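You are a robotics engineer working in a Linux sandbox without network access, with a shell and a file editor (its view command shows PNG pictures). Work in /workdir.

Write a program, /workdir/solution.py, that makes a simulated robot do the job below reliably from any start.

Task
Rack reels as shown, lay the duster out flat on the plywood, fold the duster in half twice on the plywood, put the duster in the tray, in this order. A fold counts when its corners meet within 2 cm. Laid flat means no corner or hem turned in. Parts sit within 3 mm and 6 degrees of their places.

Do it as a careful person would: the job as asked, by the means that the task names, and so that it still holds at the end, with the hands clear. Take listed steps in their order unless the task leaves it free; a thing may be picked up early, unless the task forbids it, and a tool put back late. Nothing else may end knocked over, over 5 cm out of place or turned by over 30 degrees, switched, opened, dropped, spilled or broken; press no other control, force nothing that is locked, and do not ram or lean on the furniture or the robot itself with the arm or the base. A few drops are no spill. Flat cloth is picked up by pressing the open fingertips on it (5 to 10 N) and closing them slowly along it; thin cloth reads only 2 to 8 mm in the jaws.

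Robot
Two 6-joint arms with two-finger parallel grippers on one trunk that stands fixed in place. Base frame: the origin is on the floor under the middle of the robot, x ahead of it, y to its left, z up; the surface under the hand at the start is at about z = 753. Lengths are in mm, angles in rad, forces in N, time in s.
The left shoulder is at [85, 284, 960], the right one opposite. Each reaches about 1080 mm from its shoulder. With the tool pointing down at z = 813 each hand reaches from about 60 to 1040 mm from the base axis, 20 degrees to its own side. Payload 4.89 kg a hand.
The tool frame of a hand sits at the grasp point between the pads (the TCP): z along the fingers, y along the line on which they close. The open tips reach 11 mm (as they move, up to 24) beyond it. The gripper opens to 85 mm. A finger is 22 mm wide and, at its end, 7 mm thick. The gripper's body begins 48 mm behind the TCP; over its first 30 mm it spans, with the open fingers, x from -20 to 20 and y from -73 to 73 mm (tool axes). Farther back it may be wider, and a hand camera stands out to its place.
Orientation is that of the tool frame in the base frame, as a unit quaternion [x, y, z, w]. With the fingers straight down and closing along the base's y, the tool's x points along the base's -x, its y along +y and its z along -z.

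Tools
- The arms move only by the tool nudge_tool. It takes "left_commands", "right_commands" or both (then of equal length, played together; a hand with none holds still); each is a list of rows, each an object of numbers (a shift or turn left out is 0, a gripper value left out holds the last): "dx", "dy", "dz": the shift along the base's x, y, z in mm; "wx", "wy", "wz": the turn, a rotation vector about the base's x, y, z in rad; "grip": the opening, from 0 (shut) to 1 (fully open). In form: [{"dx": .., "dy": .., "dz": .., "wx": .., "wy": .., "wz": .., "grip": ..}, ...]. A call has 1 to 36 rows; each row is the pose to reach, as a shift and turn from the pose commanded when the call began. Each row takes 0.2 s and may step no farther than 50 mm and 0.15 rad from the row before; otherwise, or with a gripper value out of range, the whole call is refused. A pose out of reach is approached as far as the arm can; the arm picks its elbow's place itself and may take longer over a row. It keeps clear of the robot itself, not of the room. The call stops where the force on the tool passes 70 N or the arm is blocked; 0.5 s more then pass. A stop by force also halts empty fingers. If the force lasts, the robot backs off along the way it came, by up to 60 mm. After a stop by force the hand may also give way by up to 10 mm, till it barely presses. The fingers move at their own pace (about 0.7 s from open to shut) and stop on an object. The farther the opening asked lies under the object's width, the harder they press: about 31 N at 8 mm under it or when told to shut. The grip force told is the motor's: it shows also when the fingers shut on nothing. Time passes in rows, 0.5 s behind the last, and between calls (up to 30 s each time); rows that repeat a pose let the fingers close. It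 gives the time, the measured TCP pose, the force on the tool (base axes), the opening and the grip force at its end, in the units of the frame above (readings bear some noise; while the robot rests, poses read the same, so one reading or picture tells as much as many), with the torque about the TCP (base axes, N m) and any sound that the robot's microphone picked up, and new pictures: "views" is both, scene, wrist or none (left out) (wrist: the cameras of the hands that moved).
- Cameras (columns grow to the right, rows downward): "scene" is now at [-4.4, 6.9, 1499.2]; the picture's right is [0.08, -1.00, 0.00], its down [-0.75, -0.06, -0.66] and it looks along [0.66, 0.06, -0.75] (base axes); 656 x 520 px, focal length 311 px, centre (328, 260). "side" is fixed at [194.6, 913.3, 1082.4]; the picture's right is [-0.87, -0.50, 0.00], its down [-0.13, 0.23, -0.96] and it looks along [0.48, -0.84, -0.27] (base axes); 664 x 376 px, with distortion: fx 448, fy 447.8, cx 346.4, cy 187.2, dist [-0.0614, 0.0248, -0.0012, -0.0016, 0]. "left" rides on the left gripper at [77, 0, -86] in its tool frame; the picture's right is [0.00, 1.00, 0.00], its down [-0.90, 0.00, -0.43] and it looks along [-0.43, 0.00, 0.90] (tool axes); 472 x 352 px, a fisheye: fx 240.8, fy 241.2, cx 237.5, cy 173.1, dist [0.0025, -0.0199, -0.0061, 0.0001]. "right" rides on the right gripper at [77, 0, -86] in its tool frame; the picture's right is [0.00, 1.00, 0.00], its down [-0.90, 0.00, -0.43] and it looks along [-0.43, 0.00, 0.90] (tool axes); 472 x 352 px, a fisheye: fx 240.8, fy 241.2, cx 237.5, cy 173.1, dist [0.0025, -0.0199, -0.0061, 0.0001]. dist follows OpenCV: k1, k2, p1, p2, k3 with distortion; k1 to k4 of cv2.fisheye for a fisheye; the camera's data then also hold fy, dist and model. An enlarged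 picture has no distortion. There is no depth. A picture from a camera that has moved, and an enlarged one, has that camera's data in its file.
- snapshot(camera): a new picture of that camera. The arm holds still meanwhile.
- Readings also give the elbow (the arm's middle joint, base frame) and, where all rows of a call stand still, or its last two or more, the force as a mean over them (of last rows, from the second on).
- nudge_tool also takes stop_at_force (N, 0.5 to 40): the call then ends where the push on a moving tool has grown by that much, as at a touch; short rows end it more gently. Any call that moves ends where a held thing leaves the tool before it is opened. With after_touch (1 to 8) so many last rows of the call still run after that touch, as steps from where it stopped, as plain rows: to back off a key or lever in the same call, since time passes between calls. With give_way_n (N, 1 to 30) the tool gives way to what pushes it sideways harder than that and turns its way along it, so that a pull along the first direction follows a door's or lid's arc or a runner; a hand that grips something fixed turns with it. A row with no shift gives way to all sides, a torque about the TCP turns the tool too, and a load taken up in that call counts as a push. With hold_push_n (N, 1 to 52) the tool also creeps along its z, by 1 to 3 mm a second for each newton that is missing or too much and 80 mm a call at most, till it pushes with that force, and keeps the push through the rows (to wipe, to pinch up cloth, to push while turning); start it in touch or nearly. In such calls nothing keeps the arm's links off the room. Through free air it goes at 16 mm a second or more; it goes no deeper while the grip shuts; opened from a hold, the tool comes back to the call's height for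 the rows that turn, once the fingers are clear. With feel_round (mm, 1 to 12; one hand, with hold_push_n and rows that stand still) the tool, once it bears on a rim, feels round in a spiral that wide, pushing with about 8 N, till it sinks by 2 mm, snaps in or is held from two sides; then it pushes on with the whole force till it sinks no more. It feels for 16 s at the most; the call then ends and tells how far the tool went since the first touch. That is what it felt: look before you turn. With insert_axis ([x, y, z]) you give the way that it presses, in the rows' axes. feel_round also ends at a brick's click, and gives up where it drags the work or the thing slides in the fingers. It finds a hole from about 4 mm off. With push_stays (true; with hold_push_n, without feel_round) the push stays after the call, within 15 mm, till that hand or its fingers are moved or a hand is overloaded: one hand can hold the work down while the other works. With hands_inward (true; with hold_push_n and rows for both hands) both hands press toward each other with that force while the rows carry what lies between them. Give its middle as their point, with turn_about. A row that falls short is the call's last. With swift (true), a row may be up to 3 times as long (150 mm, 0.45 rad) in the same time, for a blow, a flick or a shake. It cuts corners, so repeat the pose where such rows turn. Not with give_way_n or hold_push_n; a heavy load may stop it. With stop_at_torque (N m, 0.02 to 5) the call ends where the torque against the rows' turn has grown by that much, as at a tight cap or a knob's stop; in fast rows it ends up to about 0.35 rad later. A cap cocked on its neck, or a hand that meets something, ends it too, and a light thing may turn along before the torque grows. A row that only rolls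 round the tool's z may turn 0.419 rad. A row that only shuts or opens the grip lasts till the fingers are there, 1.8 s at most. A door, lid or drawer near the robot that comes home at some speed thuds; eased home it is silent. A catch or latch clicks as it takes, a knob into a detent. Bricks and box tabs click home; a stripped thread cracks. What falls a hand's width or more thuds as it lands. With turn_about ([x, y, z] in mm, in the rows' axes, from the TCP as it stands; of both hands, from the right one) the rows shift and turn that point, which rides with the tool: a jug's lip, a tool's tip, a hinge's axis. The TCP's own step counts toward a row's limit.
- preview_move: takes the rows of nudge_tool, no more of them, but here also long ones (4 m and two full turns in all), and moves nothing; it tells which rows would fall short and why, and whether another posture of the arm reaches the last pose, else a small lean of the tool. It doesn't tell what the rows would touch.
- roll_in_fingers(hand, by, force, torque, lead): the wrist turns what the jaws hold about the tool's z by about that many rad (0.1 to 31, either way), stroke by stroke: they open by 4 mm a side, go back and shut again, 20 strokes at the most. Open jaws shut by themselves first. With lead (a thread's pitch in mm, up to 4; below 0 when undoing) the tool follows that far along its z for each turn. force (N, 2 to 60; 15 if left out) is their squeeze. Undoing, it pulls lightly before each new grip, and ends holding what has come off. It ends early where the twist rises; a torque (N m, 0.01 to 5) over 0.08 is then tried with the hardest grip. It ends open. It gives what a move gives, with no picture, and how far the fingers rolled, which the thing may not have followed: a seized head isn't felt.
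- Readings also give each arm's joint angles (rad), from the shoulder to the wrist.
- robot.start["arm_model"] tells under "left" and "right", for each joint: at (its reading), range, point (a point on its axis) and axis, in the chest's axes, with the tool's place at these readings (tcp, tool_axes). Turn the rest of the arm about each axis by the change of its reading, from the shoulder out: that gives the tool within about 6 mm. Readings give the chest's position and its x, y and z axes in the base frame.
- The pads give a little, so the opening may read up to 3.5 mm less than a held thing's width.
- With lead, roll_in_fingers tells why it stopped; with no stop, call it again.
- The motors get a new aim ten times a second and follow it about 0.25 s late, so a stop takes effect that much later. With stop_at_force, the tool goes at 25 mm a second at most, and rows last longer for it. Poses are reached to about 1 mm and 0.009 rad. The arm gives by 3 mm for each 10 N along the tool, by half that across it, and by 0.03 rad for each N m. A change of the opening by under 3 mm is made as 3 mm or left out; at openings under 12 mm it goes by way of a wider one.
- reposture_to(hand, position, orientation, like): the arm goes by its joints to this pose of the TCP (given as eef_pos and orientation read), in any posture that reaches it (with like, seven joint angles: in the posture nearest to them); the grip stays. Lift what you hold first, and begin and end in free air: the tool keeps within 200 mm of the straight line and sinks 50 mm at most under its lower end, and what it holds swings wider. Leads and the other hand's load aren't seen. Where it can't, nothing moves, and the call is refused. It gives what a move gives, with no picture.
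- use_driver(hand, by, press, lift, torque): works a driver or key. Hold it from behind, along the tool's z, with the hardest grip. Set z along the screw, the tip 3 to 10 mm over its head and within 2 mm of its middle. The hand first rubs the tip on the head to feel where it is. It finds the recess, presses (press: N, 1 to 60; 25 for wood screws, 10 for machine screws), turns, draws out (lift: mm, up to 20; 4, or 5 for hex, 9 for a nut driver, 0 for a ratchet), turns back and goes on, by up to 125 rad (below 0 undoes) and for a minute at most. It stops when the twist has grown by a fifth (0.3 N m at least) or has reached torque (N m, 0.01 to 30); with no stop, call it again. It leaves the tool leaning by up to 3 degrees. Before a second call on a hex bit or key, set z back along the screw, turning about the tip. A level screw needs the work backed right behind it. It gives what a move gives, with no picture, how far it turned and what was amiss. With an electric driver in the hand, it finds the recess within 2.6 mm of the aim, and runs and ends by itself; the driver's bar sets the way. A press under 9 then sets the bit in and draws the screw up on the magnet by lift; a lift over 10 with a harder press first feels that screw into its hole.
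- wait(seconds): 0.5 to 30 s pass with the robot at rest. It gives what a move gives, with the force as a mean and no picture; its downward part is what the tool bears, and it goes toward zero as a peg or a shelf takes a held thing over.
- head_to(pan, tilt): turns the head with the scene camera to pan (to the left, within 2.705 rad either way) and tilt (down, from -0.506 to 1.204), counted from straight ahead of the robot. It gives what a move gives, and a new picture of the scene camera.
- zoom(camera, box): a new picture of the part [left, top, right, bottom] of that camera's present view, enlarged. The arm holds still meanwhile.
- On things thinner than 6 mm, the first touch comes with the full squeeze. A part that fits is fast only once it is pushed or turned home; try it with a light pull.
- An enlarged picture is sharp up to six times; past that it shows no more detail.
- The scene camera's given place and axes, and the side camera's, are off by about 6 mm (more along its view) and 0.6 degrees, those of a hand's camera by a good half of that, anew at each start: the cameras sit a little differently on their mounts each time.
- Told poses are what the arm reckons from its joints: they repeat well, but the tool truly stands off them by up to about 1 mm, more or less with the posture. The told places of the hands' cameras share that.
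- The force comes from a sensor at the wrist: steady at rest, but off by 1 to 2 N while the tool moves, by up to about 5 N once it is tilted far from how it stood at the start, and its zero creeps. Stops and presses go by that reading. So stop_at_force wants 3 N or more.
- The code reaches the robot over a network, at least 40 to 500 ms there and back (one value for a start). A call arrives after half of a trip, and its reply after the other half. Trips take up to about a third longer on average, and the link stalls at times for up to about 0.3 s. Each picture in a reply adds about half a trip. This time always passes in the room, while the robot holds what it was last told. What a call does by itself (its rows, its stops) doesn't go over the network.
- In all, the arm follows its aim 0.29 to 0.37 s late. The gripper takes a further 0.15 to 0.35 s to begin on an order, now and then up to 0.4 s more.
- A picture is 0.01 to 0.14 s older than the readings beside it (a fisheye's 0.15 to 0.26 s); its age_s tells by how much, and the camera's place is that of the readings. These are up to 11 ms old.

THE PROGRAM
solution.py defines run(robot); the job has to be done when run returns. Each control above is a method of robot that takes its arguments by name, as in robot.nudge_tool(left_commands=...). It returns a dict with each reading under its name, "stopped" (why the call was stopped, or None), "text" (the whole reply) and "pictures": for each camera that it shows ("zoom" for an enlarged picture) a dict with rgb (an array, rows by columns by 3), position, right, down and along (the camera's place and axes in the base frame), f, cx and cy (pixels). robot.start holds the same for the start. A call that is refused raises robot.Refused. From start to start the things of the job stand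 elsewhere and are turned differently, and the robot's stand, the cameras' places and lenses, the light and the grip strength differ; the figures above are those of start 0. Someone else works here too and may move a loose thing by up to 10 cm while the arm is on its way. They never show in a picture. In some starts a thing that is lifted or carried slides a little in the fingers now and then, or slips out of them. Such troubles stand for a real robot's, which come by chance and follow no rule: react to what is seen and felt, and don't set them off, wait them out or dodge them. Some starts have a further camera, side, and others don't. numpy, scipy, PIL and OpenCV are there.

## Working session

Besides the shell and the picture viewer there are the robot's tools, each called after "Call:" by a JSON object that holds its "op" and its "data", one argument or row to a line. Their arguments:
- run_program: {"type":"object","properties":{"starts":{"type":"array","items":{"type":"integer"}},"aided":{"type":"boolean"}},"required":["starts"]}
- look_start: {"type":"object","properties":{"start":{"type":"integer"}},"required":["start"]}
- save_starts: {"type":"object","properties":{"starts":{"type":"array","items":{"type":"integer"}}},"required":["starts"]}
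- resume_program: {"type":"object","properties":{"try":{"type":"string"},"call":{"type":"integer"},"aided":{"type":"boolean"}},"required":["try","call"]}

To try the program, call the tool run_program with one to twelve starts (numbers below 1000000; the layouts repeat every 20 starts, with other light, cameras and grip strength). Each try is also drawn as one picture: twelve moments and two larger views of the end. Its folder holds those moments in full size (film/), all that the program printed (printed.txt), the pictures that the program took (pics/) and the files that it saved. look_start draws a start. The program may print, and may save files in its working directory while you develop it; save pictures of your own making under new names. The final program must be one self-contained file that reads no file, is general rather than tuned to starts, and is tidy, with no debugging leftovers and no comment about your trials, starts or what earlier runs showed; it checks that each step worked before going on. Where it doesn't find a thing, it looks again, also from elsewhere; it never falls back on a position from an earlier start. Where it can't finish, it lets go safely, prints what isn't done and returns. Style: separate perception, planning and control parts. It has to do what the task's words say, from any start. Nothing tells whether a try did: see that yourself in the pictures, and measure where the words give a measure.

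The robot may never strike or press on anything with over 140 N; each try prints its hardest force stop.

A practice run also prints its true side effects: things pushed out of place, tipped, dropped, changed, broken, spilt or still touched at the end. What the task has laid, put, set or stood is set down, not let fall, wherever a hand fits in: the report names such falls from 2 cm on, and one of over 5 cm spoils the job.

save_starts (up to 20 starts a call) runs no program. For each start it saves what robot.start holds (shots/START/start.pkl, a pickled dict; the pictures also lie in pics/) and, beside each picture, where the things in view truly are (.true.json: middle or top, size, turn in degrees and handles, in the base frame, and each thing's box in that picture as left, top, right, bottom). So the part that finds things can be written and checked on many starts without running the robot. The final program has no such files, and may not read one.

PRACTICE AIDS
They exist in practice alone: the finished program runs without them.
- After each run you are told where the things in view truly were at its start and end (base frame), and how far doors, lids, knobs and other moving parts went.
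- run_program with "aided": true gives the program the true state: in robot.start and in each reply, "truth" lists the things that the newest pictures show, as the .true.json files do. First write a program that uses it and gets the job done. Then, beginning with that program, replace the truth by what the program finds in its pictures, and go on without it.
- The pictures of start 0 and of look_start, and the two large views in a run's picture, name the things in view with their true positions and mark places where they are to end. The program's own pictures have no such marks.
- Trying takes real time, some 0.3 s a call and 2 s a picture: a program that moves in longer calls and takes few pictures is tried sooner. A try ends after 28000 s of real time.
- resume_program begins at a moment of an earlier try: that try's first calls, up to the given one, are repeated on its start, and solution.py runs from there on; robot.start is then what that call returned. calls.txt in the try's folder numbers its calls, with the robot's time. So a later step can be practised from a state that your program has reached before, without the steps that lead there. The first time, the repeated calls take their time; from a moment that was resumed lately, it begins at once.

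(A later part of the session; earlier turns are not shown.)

Call:
{"op": "run_program", "data": {
  "starts": [70,71,72,73,74,75,76,77,78,79,5019],
  "aided": true
}}

```text
start 70: the program ran to its end; ended at 152 s after 59 calls; force stops 0; side effects: none; picture: runs/062_start70/film.png
truly, at the start (base frame, mm): reel rack middle [863.0, 461.0, 795.0], turned -88.0 degrees; large red reel middle [715.0, 450.0, 762.0], turned 114.0 degrees; large green reel middle [730.0, 363.0, 762.0], turned -81.0 degrees; large blue reel middle [708.0, 530.0, 762.0], turned -90.0 degrees; medium red reel middle [640.0, 325.0, 762.0], turned 98.0 degrees; medium green reel middle [629.0, 515.0, 762.0], turned -86.0 degrees; medium blue reel middle [596.0, 403.0, 762.0], turned -126.0 degrees; small red reel middle [561.0, 504.0, 762.0], turned -135.0 degrees; small green reel middle [715.0, 596.0, 762.0], turned 148.0 degrees; small blue reel middle [506.0, 349.0, 762.0], turned -164.0 degrees; duster middle [697.0, 126.0, 770.0], its own corners [[642.0, 155.0, 756.0], [659.0, 43.0, 756.0], [787.0, 7.0, 756.0], [703.0, 269.0, 757.0]], 39% lying open; plywood top [705.0, 90.0, 753.0], turned -90.0 degrees; tray top [628.0, -252.0, 754.0], turned -90.0 degrees; tray middle [628.0, -252.0, 765.0], turned -90.0 degrees
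truly, at the end (base frame, mm): reel rack middle [863.0, 461.0, 795.0], turned -88.0 degrees; large red reel middle [715.0, 450.0, 762.0], turned 114.0 degrees; large green reel middle [730.0, 363.0, 762.0], turned -81.0 degrees; large blue reel middle [708.0, 530.0, 762.0], turned -90.0 degrees; medium red reel middle [640.0, 325.0, 762.0], turned 98.0 degrees; medium green reel middle [629.0, 515.0, 762.0], turned -86.0 degrees; medium blue reel middle [596.0, 403.0, 762.0], turned -126.0 degrees; small red reel middle [561.0, 504.0, 762.0], turned -135.0 degrees; small green reel middle [715.0, 596.0, 762.0], turned 148.0 degrees; small blue reel middle [506.0, 349.0, 762.0], turned -164.0 degrees; duster middle [621.0, -260.0, 766.0], its own corners [[544.0, -330.0, 776.0], [544.0, -333.0, 758.0], [550.0, -343.0, 763.0], [549.0, -342.0, 773.0]], 27% lying open; plywood top [705.0, 90.0, 753.0], turned -90.0 degrees; tray top [628.0, -252.0, 754.0], turned -90.0 degrees; tray middle [628.0, -252.0, 765.0], turned -90.0 degrees; plug middle [766.0, -395.0, 768.0], turned 67.0 degrees; wire coil middle [828.0, -398.0, 800.0], turned -83.0 degrees

start 71: the program ran to its end; ended at 141 s after 59 calls; force stops 0; side effects: none; picture: runs/062_start71/film.png
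truly, at the start (base frame, mm): reel rack middle [840.0, 302.0, 795.0], turned -104.0 degrees; large red reel middle [716.0, 294.0, 762.0], turned -59.0 degrees; large green reel middle [698.0, 204.0, 762.0], turned -101.0 degrees; large blue reel middle [719.0, 400.0, 762.0], turned 87.0 degrees; medium red reel middle [588.0, 212.0, 762.0], turned 64.0 degrees; medium green reel middle [592.0, 369.0, 762.0], turned 22.0 degrees; medium blue reel middle [624.0, 284.0, 762.0], turned -102.0 degrees; small red reel middle [523.0, 380.0, 762.0], turned -33.0 degrees; small green reel middle [651.0, 442.0, 762.0], turned 111.0 degrees; small blue reel middle [543.0, 287.0, 762.0], turned 58.0 degrees; duster middle [727.0, -50.0, 770.0], its own corners [[702.0, 0.0, 756.0], [670.0, -106.0, 758.0], [752.0, -187.0, 759.0], [799.0, 80.0, 757.0]], 39% lying open; plywood top [705.0, -60.0, 753.0], turned -90.0 degrees; tray top [628.0, -402.0, 754.0], turned -90.0 degrees; tray middle [628.0, -402.0, 765.0], turned -90.0 degrees; shard middle [858.0, -426.0, 757.0], turned 147.0 degrees; shard middle [833.0, -466.0, 754.0], turned 168.0 degrees
truly, at the end (base frame, mm): reel rack middle [840.0, 302.0, 795.0], turned -104.0 degrees; large red reel middle [716.0, 294.0, 762.0], turned -59.0 degrees; large green reel middle [698.0, 204.0, 762.0], turned -101.0 degrees; large blue reel middle [719.0, 400.0, 762.0], turned 87.0 degrees; medium red reel middle [588.0, 212.0, 762.0], turned 64.0 degrees; medium green reel middle [592.0, 369.0, 762.0], turned 22.0 degrees; medium blue reel middle [624.0, 284.0, 762.0], turned -102.0 degrees; small red reel middle [523.0, 380.0, 762.0], turned -33.0 degrees; small green reel middle [651.0, 442.0, 762.0], turned 111.0 degrees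; small blue reel middle [543.0, 287.0, 762.0], turned 58.0 degrees; duster middle [618.0, -404.0, 766.0], its own corners [[545.0, -477.0, 774.0], [547.0, -480.0, 758.0], [553.0, -490.0, 762.0], [548.0, -489.0, 766.0]], 27% lying open; plywood top [705.0, -60.0, 753.0], turned -90.0 degrees; tray top [628.0, -402.0, 754.0], turned -90.0 degrees; tray middle [628.0, -402.0, 765.0], turned -90.0 degrees; plug middle [766.0, -545.0, 768.0], turned 67.0 degrees; wire coil middle [828.0, -548.0, 800.0], turned -83.0 degrees

start 72: the program ran to its end; ended at 175 s after 65 calls; force stops 0; side effects: none; picture: runs/062_start72/film.png
truly, at the start (base frame, mm): reel rack middle [643.0, 253.0, 795.0], turned -92.0 degrees; large red reel middle [551.0, 244.0, 762.0], turned -79.0 degrees; large green reel middle [559.0, 163.0, 762.0], turned -95.0 degrees; large blue reel middle [494.0, 352.0, 762.0], turned -114.0 degrees; medium red reel middle [492.0, 152.0, 762.0], turned -90.0 degrees; medium green reel middle [742.0, 199.0, 762.0], turned 57.0 degrees; medium blue reel middle [442.0, 248.0, 762.0], turned 4.0 degrees; small red reel middle [363.0, 376.0, 762.0], turned -143.0 degrees; small green reel middle [372.0, 192.0, 762.0], turned -158.0 degrees; small blue reel middle [379.0, 278.0, 762.0], turned 115.0 degrees; duster middle [617.0, -72.0, 771.0], its own corners [[564.0, -53.0, 756.0], [607.0, -153.0, 758.0], [725.0, -149.0, 758.0], [580.0, 63.0, 757.0]], 37% lying open; plywood top [555.0, -110.0, 753.0], turned -90.0 degrees; tray top [478.0, -452.0, 754.0], turned -90.0 degrees; leaflet middle [891.0, 137.0, 883.0], turned -90.0 degrees; tray middle [478.0, -452.0, 765.0], turned -90.0 degrees; shard middle [708.0, -476.0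, 757.0], turned 147.0 degrees
truly, at the end (base frame, mm): reel rack middle [643.0, 253.0, 795.0], turned -92.0 degrees; large red reel middle [551.0, 244.0, 762.0], turned -79.0 degrees; large green reel middle [559.0, 163.0, 762.0], turned -95.0 degrees; large blue reel middle [494.0, 352.0, 762.0], turned -114.0 degrees; medium red reel middle [492.0, 152.0, 762.0], turned -90.0 degrees; medium green reel middle [742.0, 199.0, 762.0], turned 57.0 degrees; medium blue reel middle [442.0, 248.0, 762.0], turned 4.0 degrees; small red reel middle [363.0, 376.0, 762.0], turned -143.0 degrees; small green reel middle [372.0, 192.0, 762.0], turned -158.0 degrees; small blue reel middle [379.0, 278.0, 762.0], turned 115.0 degrees; duster middle [463.0, -453.0, 766.0], its own corners [[388.0, -526.0, 777.0], [389.0, -525.0, 759.0], [393.0, -535.0, 762.0], [391.0, -537.0, 773.0]], 26% lying open; plywood top [555.0, -110.0, 753.0], turned -90.0 degrees; tray top [478.0, -452.0, 754.0], turned -90.0 degrees; tray middle [478.0, -452.0, 765.0], turned -90.0 degrees; plug middle [616.0, -595.0, 768.0], turned 67.0 degrees; wire coil middle [678.0, -598.0, 800.0], turned -83.0 degrees

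start 73: the program ran to its end; ended at 157 s after 58 calls; force stops 0; side effects: none; picture: runs/062_start73/film.png
truly, at the start (base frame, mm): reel rack middle [804.0, 438.0, 795.0], turned -90.0 degrees; large red reel middle [624.0, 399.0, 762.0], turned 102.0 degrees; large green reel middle [531.0, 352.0, 762.0], turned -171.0 degrees; large blue reel middle [712.0, 412.0, 762.0], turned -160.0 degrees; medium red reel middle [544.0, 585.0, 762.0], turned 88.0 degrees; medium green reel middle [551.0, 512.0, 762.0], turned 55.0 degrees; medium blue reel middle [884.0, 401.0, 762.0], turned -116.0 degrees; small red reel middle [693.0, 570.0, 762.0], turned 137.0 degrees; small green reel middle [556.0, 434.0, 762.0], turned -77.0 degrees; small blue reel middle [698.0, 322.0, 762.0], turned 85.0 degrees; duster middle [778.0, 54.0, 771.0], its own corners [[737.0, 102.0, 756.0], [729.0, -10.0, 756.0], [833.0, -74.0, 757.0], [814.0, 189.0, 757.0]], 37% lying open; plywood top [705.0, 90.0, 753.0], turned -90.0 degrees; tray top [624.0, -263.0, 754.0], turned -90.0 degrees; tray middle [624.0, -263.0, 765.0], turned -90.0 degrees
truly, at the end (base frame, mm): reel rack middle [804.0, 438.0, 795.0], turned -90.0 degrees; large red reel middle [624.0, 399.0, 762.0], turned 102.0 degrees; large green reel middle [531.0, 352.0, 762.0], turned -171.0 degrees; large blue reel middle [712.0, 412.0, 762.0], turned -160.0 degrees; medium red reel middle [544.0, 585.0, 762.0], turned 88.0 degrees; medium green reel middle [551.0, 512.0, 762.0], turned 55.0 degrees; medium blue reel middle [884.0, 401.0, 762.0], turned -116.0 degrees; small red reel middle [693.0, 570.0, 762.0], turned 137.0 degrees; small green reel middle [556.0, 434.0, 762.0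], turned -77.0 degrees; small blue reel middle [698.0, 322.0, 762.0], turned 85.0 degrees; duster middle [613.0, -265.0, 766.0], its own corners [[542.0, -341.0, 775.0], [542.0, -342.0, 759.0], [549.0, -350.0, 762.0], [545.0, -350.0, 767.0]], 26% lying open; plywood top [705.0, 90.0, 753.0], turned -90.0 degrees; tray top [624.0, -263.0, 754.0], turned -90.0 degrees; tray middle [624.0, -263.0, 765.0], turned -90.0 degrees; plug middle [766.0, -395.0, 768.0], turned 67.0 degrees; wire coil middle [828.0, -398.0, 800.0], turned -83.0 degrees

start 74: the program ran to its end; ended at 149 s after 61 calls; force stops 0; side effects: none; picture: runs/062_start74/film.png
truly, at the start (base frame, mm): reel rack middle [826.0, 459.0, 795.0], turned -100.0 degrees; large red reel middle [666.0, 438.0, 762.0], turned -87.0 degrees; large green reel middle [698.0, 357.0, 762.0], turned -75.0 degrees; large blue reel middle [718.0, 519.0, 762.0], turned -155.0 degrees; medium red reel middle [575.0, 397.0, 762.0], turned -139.0 degrees; medium green reel middle [495.0, 508.0, 762.0], turned 120.0 degrees; medium blue reel middle [572.0, 506.0, 762.0], turned -89.0 degrees; small red reel middle [588.0, 581.0, 762.0], turned 26.0 degrees; small green reel middle [681.0, 604.0, 762.0], turned 141.0 degrees; small blue reel middle [483.0, 384.0, 762.0], turned 151.0 degrees; duster middle [667.0, 120.0, 771.0], its own corners [[624.0, 152.0, 756.0], [636.0, 44.0, 756.0], [753.0, 13.0, 757.0], [655.0, 258.0, 757.0]], 36% lying open; plywood top [655.0, 90.0, 753.0], turned -90.0 degrees; tray top [567.0, -266.0, 754.0], turned -91.0 degrees
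truly, at the end (base frame, mm): reel rack middle [826.0, 459.0, 795.0], turned -100.0 degrees; large red reel middle [666.0, 438.0, 762.0], turned -87.0 degrees; large green reel middle [698.0, 357.0, 762.0], turned -75.0 degrees; large blue reel middle [718.0, 519.0, 762.0], turned -155.0 degrees; medium red reel middle [575.0, 397.0, 762.0], turned -139.0 degrees; medium green reel middle [495.0, 508.0, 762.0], turned 120.0 degrees; medium blue reel middle [572.0, 506.0, 762.0], turned -89.0 degrees; small red reel middle [588.0, 581.0, 762.0], turned 26.0 degrees; small green reel middle [681.0, 604.0, 762.0], turned 141.0 degrees; small blue reel middle [483.0, 384.0, 762.0], turned 151.0 degrees; duster middle [555.0, -268.0, 766.0], its own corners [[480.0, -340.0, 775.0], [481.0, -341.0, 757.0], [485.0, -354.0, 761.0], [484.0, -352.0, 768.0]], 27% lying open; plywood top [655.0, 90.0, 753.0], turned -90.0 degrees; tray top [567.0, -266.0, 754.0], turned -91.0 degrees; tray middle [567.0, -266.0, 765.0], turned -91.0 degrees; plug middle [716.0, -395.0, 768.0], turned 67.0 degrees; wire coil middle [778.0, -398.0, 800.0], turned -83.0 degrees

start 75: the program ran to its end; ended at 149 s after 60 calls; force stops 0; side effects: none; picture: runs/062_start75/film.png
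truly, at the start (base frame, mm): reel rack middle [863.0, 323.0, 795.0], turned 85.0 degrees; large red reel middle [685.0, 343.0, 762.0], turned -86.0 degrees; large green reel middle [757.0, 299.0, 762.0], turned -92.0 degrees; large blue reel middle [763.0, 394.0, 762.0], turned -98.0 degrees; medium red reel middle [589.0, 258.0, 762.0], turned -91.0 degrees; medium green reel middle [615.0, 425.0, 762.0], turned -97.0 degrees; medium blue reel middle [733.0, 484.0, 762.0], turned 30.0 degrees; small red reel middle [526.0, 468.0, 762.0], turned -5.0 degrees; small green reel middle [571.0, 358.0, 762.0], turned -5.0 degrees; small blue reel middle [517.0, 257.0, 762.0], turned -120.0 degrees; duster middle [696.0, 4.0, 773.0], its own corners [[638.0, 37.0, 756.0], [669.0, -71.0, 756.0], [788.0, -90.0, 756.0], [646.0, 118.0, 756.0]], 33% lying open; plywood top [705.0, -10.0, 753.0], turned -90.0 degrees; tray top [611.0, -356.0, 754.0], turned -89.0 degrees; tray middle [611.0, -356.0, 765.0], turned -89.0 degrees
truly, at the end (base frame, mm): reel rack middle [863.0, 323.0, 795.0], turned 85.0 degrees; large red reel middle [685.0, 343.0, 762.0], turned -86.0 degrees; large green reel middle [757.0, 299.0, 762.0], turned -92.0 degrees; large blue reel middle [763.0, 394.0, 762.0], turned -98.0 degrees; medium red reel middle [589.0, 258.0, 762.0], turned -91.0 degrees; medium green reel middle [615.0, 425.0, 762.0], turned -97.0 degrees; medium blue reel middle [733.0, 484.0, 762.0], turned 30.0 degrees; small red reel middle [526.0, 468.0, 762.0], turned -5.0 degrees; small green reel middle [571.0, 358.0, 762.0], turned -5.0 degrees; small blue reel middle [517.0, 257.0, 762.0], turned -120.0 degrees; duster middle [599.0, -358.0, 766.0], its own corners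 [[528.0, -435.0, 774.0], [529.0, -436.0, 758.0], [537.0, -447.0, 762.0], [531.0, -445.0, 765.0]], 26% lying open; plywood top [705.0, -10.0, 753.0], turned -90.0 degrees; tray top [611.0, -356.0, 754.0], turned -89.0 degrees; tray middle [611.0, -356.0, 765.0], turned -89.0 degrees; plug middle [766.0, -495.0, 768.0], turned 67.0 degrees; wire coil middle [828.0, -498.0, 800.0], turned -83.0 degrees

start 76: the program ran to its end; ended at 155 s after 61 calls; force stops 0; side effects: none; picture: runs/062_start76/film.png
truly, at the start (base frame, mm): reel rack middle [694.0, 244.0, 795.0], turned -91.0 degrees; large red reel middle [576.0, 286.0, 762.0], turned -9.0 degrees; large green reel middle [555.0, 159.0, 762.0], turned -86.0 degrees; large blue reel middle [593.0, 368.0, 762.0], turned 79.0 degrees; medium red reel middle [467.0, 299.0, 762.0], turned -166.0 degrees; medium green reel middle [797.0, 330.0, 762.0], turned -14.0 degrees; medium blue reel middle [788.0, 199.0, 762.0], turned -75.0 degrees; small red reel middle [519.0, 386.0, 762.0], turned -13.0 degrees; small green reel middle [427.0, 237.0, 762.0], turned 101.0 degrees; small blue reel middle [445.0, 144.0, 762.0], turned 46.0 degrees; duster middle [624.0, -72.0, 771.0], its own corners [[602.0, -22.0, 756.0], [556.0, -119.0, 756.0], [641.0, -203.0, 757.0], [672.0, 53.0, 757.0]], 35% lying open; plywood top [605.0, -110.0, 753.0], turned -90.0 degrees; tray top [528.0, -452.0, 754.0], turned -90.0 degrees; tray middle [528.0, -452.0, 765.0], turned -90.0 degrees; shard middle [758.0, -476.0, 757.0], turned 147.0 degrees; leaflet middle [949.0, 145.0, 883.0], turned -90.0 degrees
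truly, at the end (base frame, mm): reel rack middle [694.0, 244.0, 795.0], turned -91.0 degrees; large red reel middle [576.0, 286.0, 762.0], turned -9.0 degrees; large green reel middle [555.0, 159.0, 762.0], turned -86.0 degrees; large blue reel middle [593.0, 368.0, 762.0], turned 79.0 degrees; medium red reel middle [467.0, 299.0, 762.0], turned -166.0 degrees; medium green reel middle [797.0, 330.0, 762.0], turned -14.0 degrees; medium blue reel middle [788.0, 199.0, 762.0], turned -75.0 degrees; small red reel middle [519.0, 386.0, 762.0], turned -13.0 degrees; small green reel middle [427.0, 237.0, 762.0], turned 101.0 degrees; small blue reel middle [445.0, 144.0, 762.0], turned 46.0 degrees; duster middle [525.0, -454.0, 766.0], its own corners [[454.0, -530.0, 775.0], [453.0, -530.0, 759.0], [461.0, -541.0, 762.0], [457.0, -540.0, 767.0]], 26% lying open; plywood top [605.0, -110.0, 753.0], turned -90.0 degrees; tray top [528.0, -452.0, 754.0], turned -90.0 degrees; tray middle [528.0, -452.0, 765.0], turned -90.0 degrees; plug middle [666.0, -595.0, 768.0], turned 67.0 degrees; wire coil middle [728.0, -598.0, 800.0], turned -83.0 degrees

start 77: the program ran to its end; ended at 165 s after 58 calls; force stops 0; side effects: none; picture: runs/062_start77/film.png
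truly, at the start (base frame, mm): reel rack middle [837.0, 322.0, 795.0], turned 109.0 degrees; large red reel middle [720.0, 301.0, 762.0], turned -97.0 degrees; large green reel middle [508.0, 197.0, 762.0], turned -84.0 degrees; large blue reel middle [708.0, 380.0, 762.0], turned -90.0 degrees; medium red reel middle [610.0, 301.0, 762.0], turned -64.0 degrees; medium green reel middle [564.0, 420.0, 762.0], turned 102.0 degrees; medium blue reel middle [646.0, 226.0, 762.0], turned 2.0 degrees; small red reel middle [533.0, 307.0, 762.0], turned 29.0 degrees; small green reel middle [635.0, 410.0, 762.0], turned 102.0 degrees; small blue reel middle [584.0, 168.0, 762.0], turned -114.0 degrees; duster middle [682.0, -31.0, 770.0], its own corners [[636.0, 3.0, 756.0], [642.0, -105.0, 756.0], [764.0, -141.0, 758.0], [687.0, 111.0, 757.0]], 37% lying open; plywood top [705.0, -60.0, 753.0], turned -90.0 degrees; tray top [616.0, -411.0, 754.0], turned -92.0 degrees; tray middle [616.0, -411.0, 765.0], turned -92.0 degrees
truly, at the end (base frame, mm): reel rack middle [837.0, 322.0, 795.0], turned 109.0 degrees; large red reel middle [720.0, 301.0, 762.0], turned -97.0 degrees; large green reel middle [508.0, 197.0, 762.0], turned -84.0 degrees; large blue reel middle [708.0, 380.0, 762.0], turned -90.0 degrees; medium red reel middle [610.0, 301.0, 762.0], turned -64.0 degrees; medium green reel middle [564.0, 420.0, 762.0], turned 102.0 degrees; medium blue reel middle [646.0, 226.0, 762.0], turned 2.0 degrees; small red reel middle [533.0, 307.0, 762.0], turned 29.0 degrees; small green reel middle [635.0, 410.0, 762.0], turned 102.0 degrees; small blue reel middle [584.0, 168.0, 762.0], turned -114.0 degrees; duster middle [610.0, -413.0, 766.0], its own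 corners [[530.0, -480.0, 777.0], [533.0, -482.0, 757.0], [537.0, -494.0, 761.0], [531.0, -492.0, 772.0]], 26% lying open; plywood top [705.0, -60.0, 753.0], turned -90.0 degrees; tray top [616.0, -411.0, 754.0], turned -92.0 degrees; tray middle [616.0, -411.0, 765.0], turned -92.0 degrees; plug middle [766.0, -545.0, 768.0], turned 67.0 degrees; wire coil middle [828.0, -548.0, 800.0], turned -83.0 degrees

start 78: the program ran to its end; ended at 141 s after 59 calls; force stops 0; side effects: none; picture: runs/062_start78/film.png
truly, at the start (base frame, mm): reel rack middle [784.0, 310.0, 795.0], turned -97.0 degrees; large red reel middle [597.0, 285.0, 762.0], turned -98.0 degrees; large green reel middle [684.0, 222.0, 762.0], turned -94.0 degrees; large blue reel middle [682.0, 379.0, 762.0], turned 51.0 degrees; medium red reel middle [515.0, 208.0, 762.0], turned -160.0 degrees; medium green reel middle [573.0, 384.0, 762.0], turned -75.0 degrees; medium blue reel middle [499.0, 295.0, 762.0], turned -135.0 degrees; small red reel middle [461.0, 414.0, 762.0], turned -177.0 degrees; small green reel middle [431.0, 301.0, 762.0], turned -174.0 degrees; small blue reel middle [429.0, 217.0, 762.0], turned 140.0 degrees; duster middle [651.0, -37.0, 771.0], its own corners [[628.0, 6.0, 756.0], [593.0, -92.0, 756.0], [674.0, -173.0, 756.0], [709.0, 91.0, 757.0]], 37% lying open; plywood top [605.0, -60.0, 753.0], turned -90.0 degrees; tray top [528.0, -402.0, 754.0], turned -90.0 degrees; tray middle [528.0, -402.0, 765.0], turned -90.0 degrees; leaflet middle [956.0, 213.0, 883.0], turned -91.0 degrees; shard middle [758.0, -426.0, 757.0], turned 147.0 degrees
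truly, at the end (base frame, mm): reel rack middle [784.0, 310.0, 795.0], turned -97.0 degrees; large red reel middle [597.0, 285.0, 762.0], turned -98.0 degrees; large green reel middle [684.0, 222.0, 762.0], turned -94.0 degrees; large blue reel middle [682.0, 379.0, 762.0], turned 51.0 degrees; medium red reel middle [515.0, 208.0, 762.0], turned -160.0 degrees; medium green reel middle [573.0, 384.0, 762.0], turned -75.0 degrees; medium blue reel middle [499.0, 295.0, 762.0], turned -135.0 degrees; small red reel middle [461.0, 414.0, 762.0], turned -177.0 degrees; small green reel middle [431.0, 301.0, 762.0], turned -174.0 degrees; small blue reel middle [429.0, 217.0, 762.0], turned 140.0 degrees; duster middle [515.0, -407.0, 766.0], its own corners [[443.0, -484.0, 775.0], [438.0, -476.0, 758.0], [445.0, -488.0, 762.0], [446.0, -495.0, 767.0]], 26% lying open; plywood top [605.0, -60.0, 753.0], turned -90.0 degrees; tray top [528.0, -402.0, 754.0], turned -90.0 degrees; tray middle [528.0, -402.0, 765.0], turned -90.0 degrees; plug middle [666.0, -545.0, 768.0], turned 67.0 degrees; wire coil middle [728.0, -548.0, 800.0], turned -83.0 degrees

start 79: the program ran to its end; ended at 161 s after 61 calls; force stops 0; side effects: none; picture: runs/062_start79/film.png
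truly, at the start (base frame, mm): reel rack middle [755.0, 395.0, 795.0], turned -90.0 degrees; large red reel middle [841.0, 418.0, 762.0], turned -98.0 degrees; large green reel middle [611.0, 336.0, 762.0], turned -98.0 degrees; large blue reel middle [563.0, 465.0, 762.0], turned -85.0 degrees; medium red reel middle [481.0, 275.0, 762.0], turned 120.0 degrees; medium green reel middle [462.0, 403.0, 762.0], turned -61.0 degrees; medium blue reel middle [647.0, 455.0, 762.0], turned -38.0 degrees; small red reel middle [707.0, 546.0, 762.0], turned -112.0 degrees; small green reel middle [488.0, 339.0, 762.0], turned 97.0 degrees; small blue reel middle [458.0, 519.0, 762.0], turned -146.0 degrees; duster middle [719.0, 60.0, 773.0], its own corners [[660.0, 93.0, 756.0], [690.0, -15.0, 756.0], [820.0, -32.0, 758.0], [664.0, 177.0, 756.0]], 33% lying open; plywood top [655.0, 40.0, 753.0], turned -90.0 degrees; tray top [561.0, -308.0, 754.0], turned -89.0 degrees; tray middle [561.0, -308.0, 765.0], turned -89.0 degrees
truly, at the end (base frame, mm): reel rack middle [755.0, 395.0, 795.0], turned -90.0 degrees; large red reel middle [841.0, 418.0, 762.0], turned -98.0 degrees; large green reel middle [611.0, 336.0, 762.0], turned -98.0 degrees; large blue reel middle [563.0, 465.0, 762.0], turned -85.0 degrees; medium red reel middle [481.0, 275.0, 762.0], turned 120.0 degrees; medium green reel middle [462.0, 403.0, 762.0], turned -61.0 degrees; medium blue reel middle [647.0, 455.0, 762.0], turned -38.0 degrees; small red reel middle [707.0, 546.0, 762.0], turned -112.0 degrees; small green reel middle [488.0, 339.0, 762.0], turned 97.0 degrees; small blue reel middle [458.0, 519.0, 762.0], turned -146.0 degrees; duster middle [553.0, -310.0, 765.0], its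 own corners [[479.0, -378.0, 775.0], [476.0, -381.0, 757.0], [475.0, -390.0, 761.0], [480.0, -392.0, 767.0]], 26% lying open; plywood top [655.0, 40.0, 753.0], turned -90.0 degrees; tray top [561.0, -308.0, 754.0], turned -89.0 degrees; tray middle [561.0, -308.0, 765.0], turned -89.0 degrees; plug middle [716.0, -445.0, 768.0], turned 67.0 degrees; wire coil middle [778.0, -448.0, 800.0], turned -83.0 degrees

start 5019: the program ran to its end; ended at 143 s after 58 calls; force stops 0; side effects: none; picture: runs/062_start5019/film.png
truly, at the start (base frame, mm): reel rack middle [755.0, 395.0, 795.0], turned -90.0 degrees; large red reel middle [841.0, 418.0, 762.0], turned -98.0 degrees; large green reel middle [611.0, 336.0, 762.0], turned -98.0 degrees; large blue reel middle [563.0, 465.0, 762.0], turned -85.0 degrees; medium red reel middle [481.0, 275.0, 762.0], turned 120.0 degrees; medium green reel middle [462.0, 403.0, 762.0], turned -61.0 degrees; medium blue reel middle [647.0, 455.0, 762.0], turned -38.0 degrees; small red reel middle [707.0, 546.0, 762.0], turned -112.0 degrees; small green reel middle [488.0, 339.0, 762.0], turned 97.0 degrees; small blue reel middle [458.0, 519.0, 762.0], turned -146.0 degrees; duster middle [719.0, 60.0, 773.0], its own corners [[660.0, 93.0, 756.0], [690.0, -15.0, 756.0], [820.0, -32.0, 758.0], [664.0, 177.0, 756.0]], 33% lying open; plywood top [655.0, 40.0, 753.0], turned -90.0 degrees; tray top [561.0, -308.0, 754.0], turned -89.0 degrees; tray middle [561.0, -308.0, 765.0], turned -89.0 degrees; shard middle [808.0, -326.0, 757.0], turned 147.0 degrees; shard middle [783.0, -366.0, 754.0], turned 168.0 degrees
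truly, at the end (base frame, mm): reel rack middle [755.0, 395.0, 795.0], turned -90.0 degrees; large red reel middle [841.0, 418.0, 762.0], turned -98.0 degrees; large green reel middle [611.0, 336.0, 762.0], turned -98.0 degrees; large blue reel middle [563.0, 465.0, 762.0], turned -85.0 degrees; medium red reel middle [481.0, 275.0, 762.0], turned 120.0 degrees; medium green reel middle [462.0, 403.0, 762.0], turned -61.0 degrees; medium blue reel middle [647.0, 455.0, 762.0], turned -38.0 degrees; small red reel middle [707.0, 546.0, 762.0], turned -112.0 degrees; small green reel middle [488.0, 339.0, 762.0], turned 97.0 degrees; small blue reel middle [458.0, 519.0, 762.0], turned -146.0 degrees; duster middle [557.0, -310.0, 766.0], its own corners [[483.0, -381.0, 775.0], [483.0, -383.0, 757.0], [485.0, -393.0, 762.0], [486.0, -393.0, 768.0]], 26% lying open; plywood top [655.0, 40.0, 753.0], turned -90.0 degrees; tray top [561.0, -308.0, 754.0], turned -89.0 degrees; tray middle [561.0, -308.0, 765.0], turned -89.0 degrees; plug middle [716.0, -445.0, 768.0], turned 67.0 degrees; wire coil middle [778.0, -448.0, 800.0], turned -83.0 degrees
```

```bash
cd /workdir && python3 dev/pk.py 062 2>&1 | tail -30
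```

```text
062_start71    gap 7.9 gf 35 | z 779.0>782.5 F 6>6 | along [-23, -23, -32, -22] across [-2, -8, -2, 5] z [7, 12, 16, 21] 13>15
062_start5019  gap 8.0 gf 32 | z 779.5>782.4 F 7>6 | along [-21, -23, -29, -18] across [-1, -3, -2, 6] z [6, 12, 18, 23] 13>12
062_start73    gap 8.0 gf 37 | z 778.9>781.4 F 8>6 | along [-25, -25, -33, -24] across [4, -6, 1, 6] z [7, 12, 16, 22] 11>11
062_start78    gap 8.0 gf 36 | z 778.7>782.3 F 6>6 | along [-19, -20, -32, -25] across [11, 3, 2, 8] z [6, 11, 15, 21] 16>21
062_start72    gap 8.2 gf 31 | z 779.0>782.2 F 6>7 | along [-22, -24, -31, -24] across [5, -1, 2, 9] z [6, 11, 19, 25] 10>12
062_start70    gap 8.3 gf 28 | z 780.3>782.6 F 5>6 | along [-23, -22, -27, -20] across [2, -4, 1, 9] z [7, 12, 22, 24] 14>14
062_start76    gap 8.5 gf 30 | z 779.0>782.1 F 6>6 | along [-21, -22, -31, -22] across [2, -6, 0, 4] z [7, 12, 16, 22] 11>14
062_start75    gap 8.7 gf 22 | z 779.5>782.4 F 6>6 | along [-23, -23, -30, -21] across [1, -8, -1, 4] z [7, 12, 16, 22] 12>15
062_start77    gap 8.7 gf 23 | z 779.8>782.6 F 8>5 | along [-23, -21, -28, -18] across [-1, -5, 1, 8] z [6, 12, 20, 24] 13>16
062_start79    gap 8.8 gf 23 | z 780.4>782.3 F 6>7 | along [-19, -21, -23, -13] across [1, 0, -1, 8] z [6, 12, 18, 23] 14>14
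062_start74    gap 9.1 gf 21 | z 779.6>781.6 F 5>6 | along [-24, -25, -31, -21] across [-1, -7, -1, 5] z [7, 12, 17, 23] 13>15
```

```bash
cd /workdir && cat dev/build.sh && wc -l src/*.py && ls runs | tail -15
```

```text
#!/bin/bash
# build.sh [final | extra.py]
cd /workdir
if [ "$1" = final ]; then cat src/*.py | grep -v '#DEV$' > solution.py
else cat src/*.py dev/hooks.py dev/x_obs.py ${1:+dev/$1} > solution.py; fi
python3 -c "import ast;ast.parse(open('/workdir/solution.py').read())" && wc -l solution.py
   83 src/a_head.py
  138 src/b_camera.py
  250 src/c_reels.py
  141 src/d_cloth.py
  135 src/f_plan.py
  191 src/g_clothplan.py
  137 src/h_control.py
  281 src/j_reeljob.py
  206 src/k_clothjob.py
   28 src/z_run.py
 1590 total
058_start15
059_start9
060_start5019
061_start5019
062_start5019
062_start70
062_start71
062_start72
062_start73
062_start74
062_start75
062_start76
062_start77
062_start78
062_start79
```

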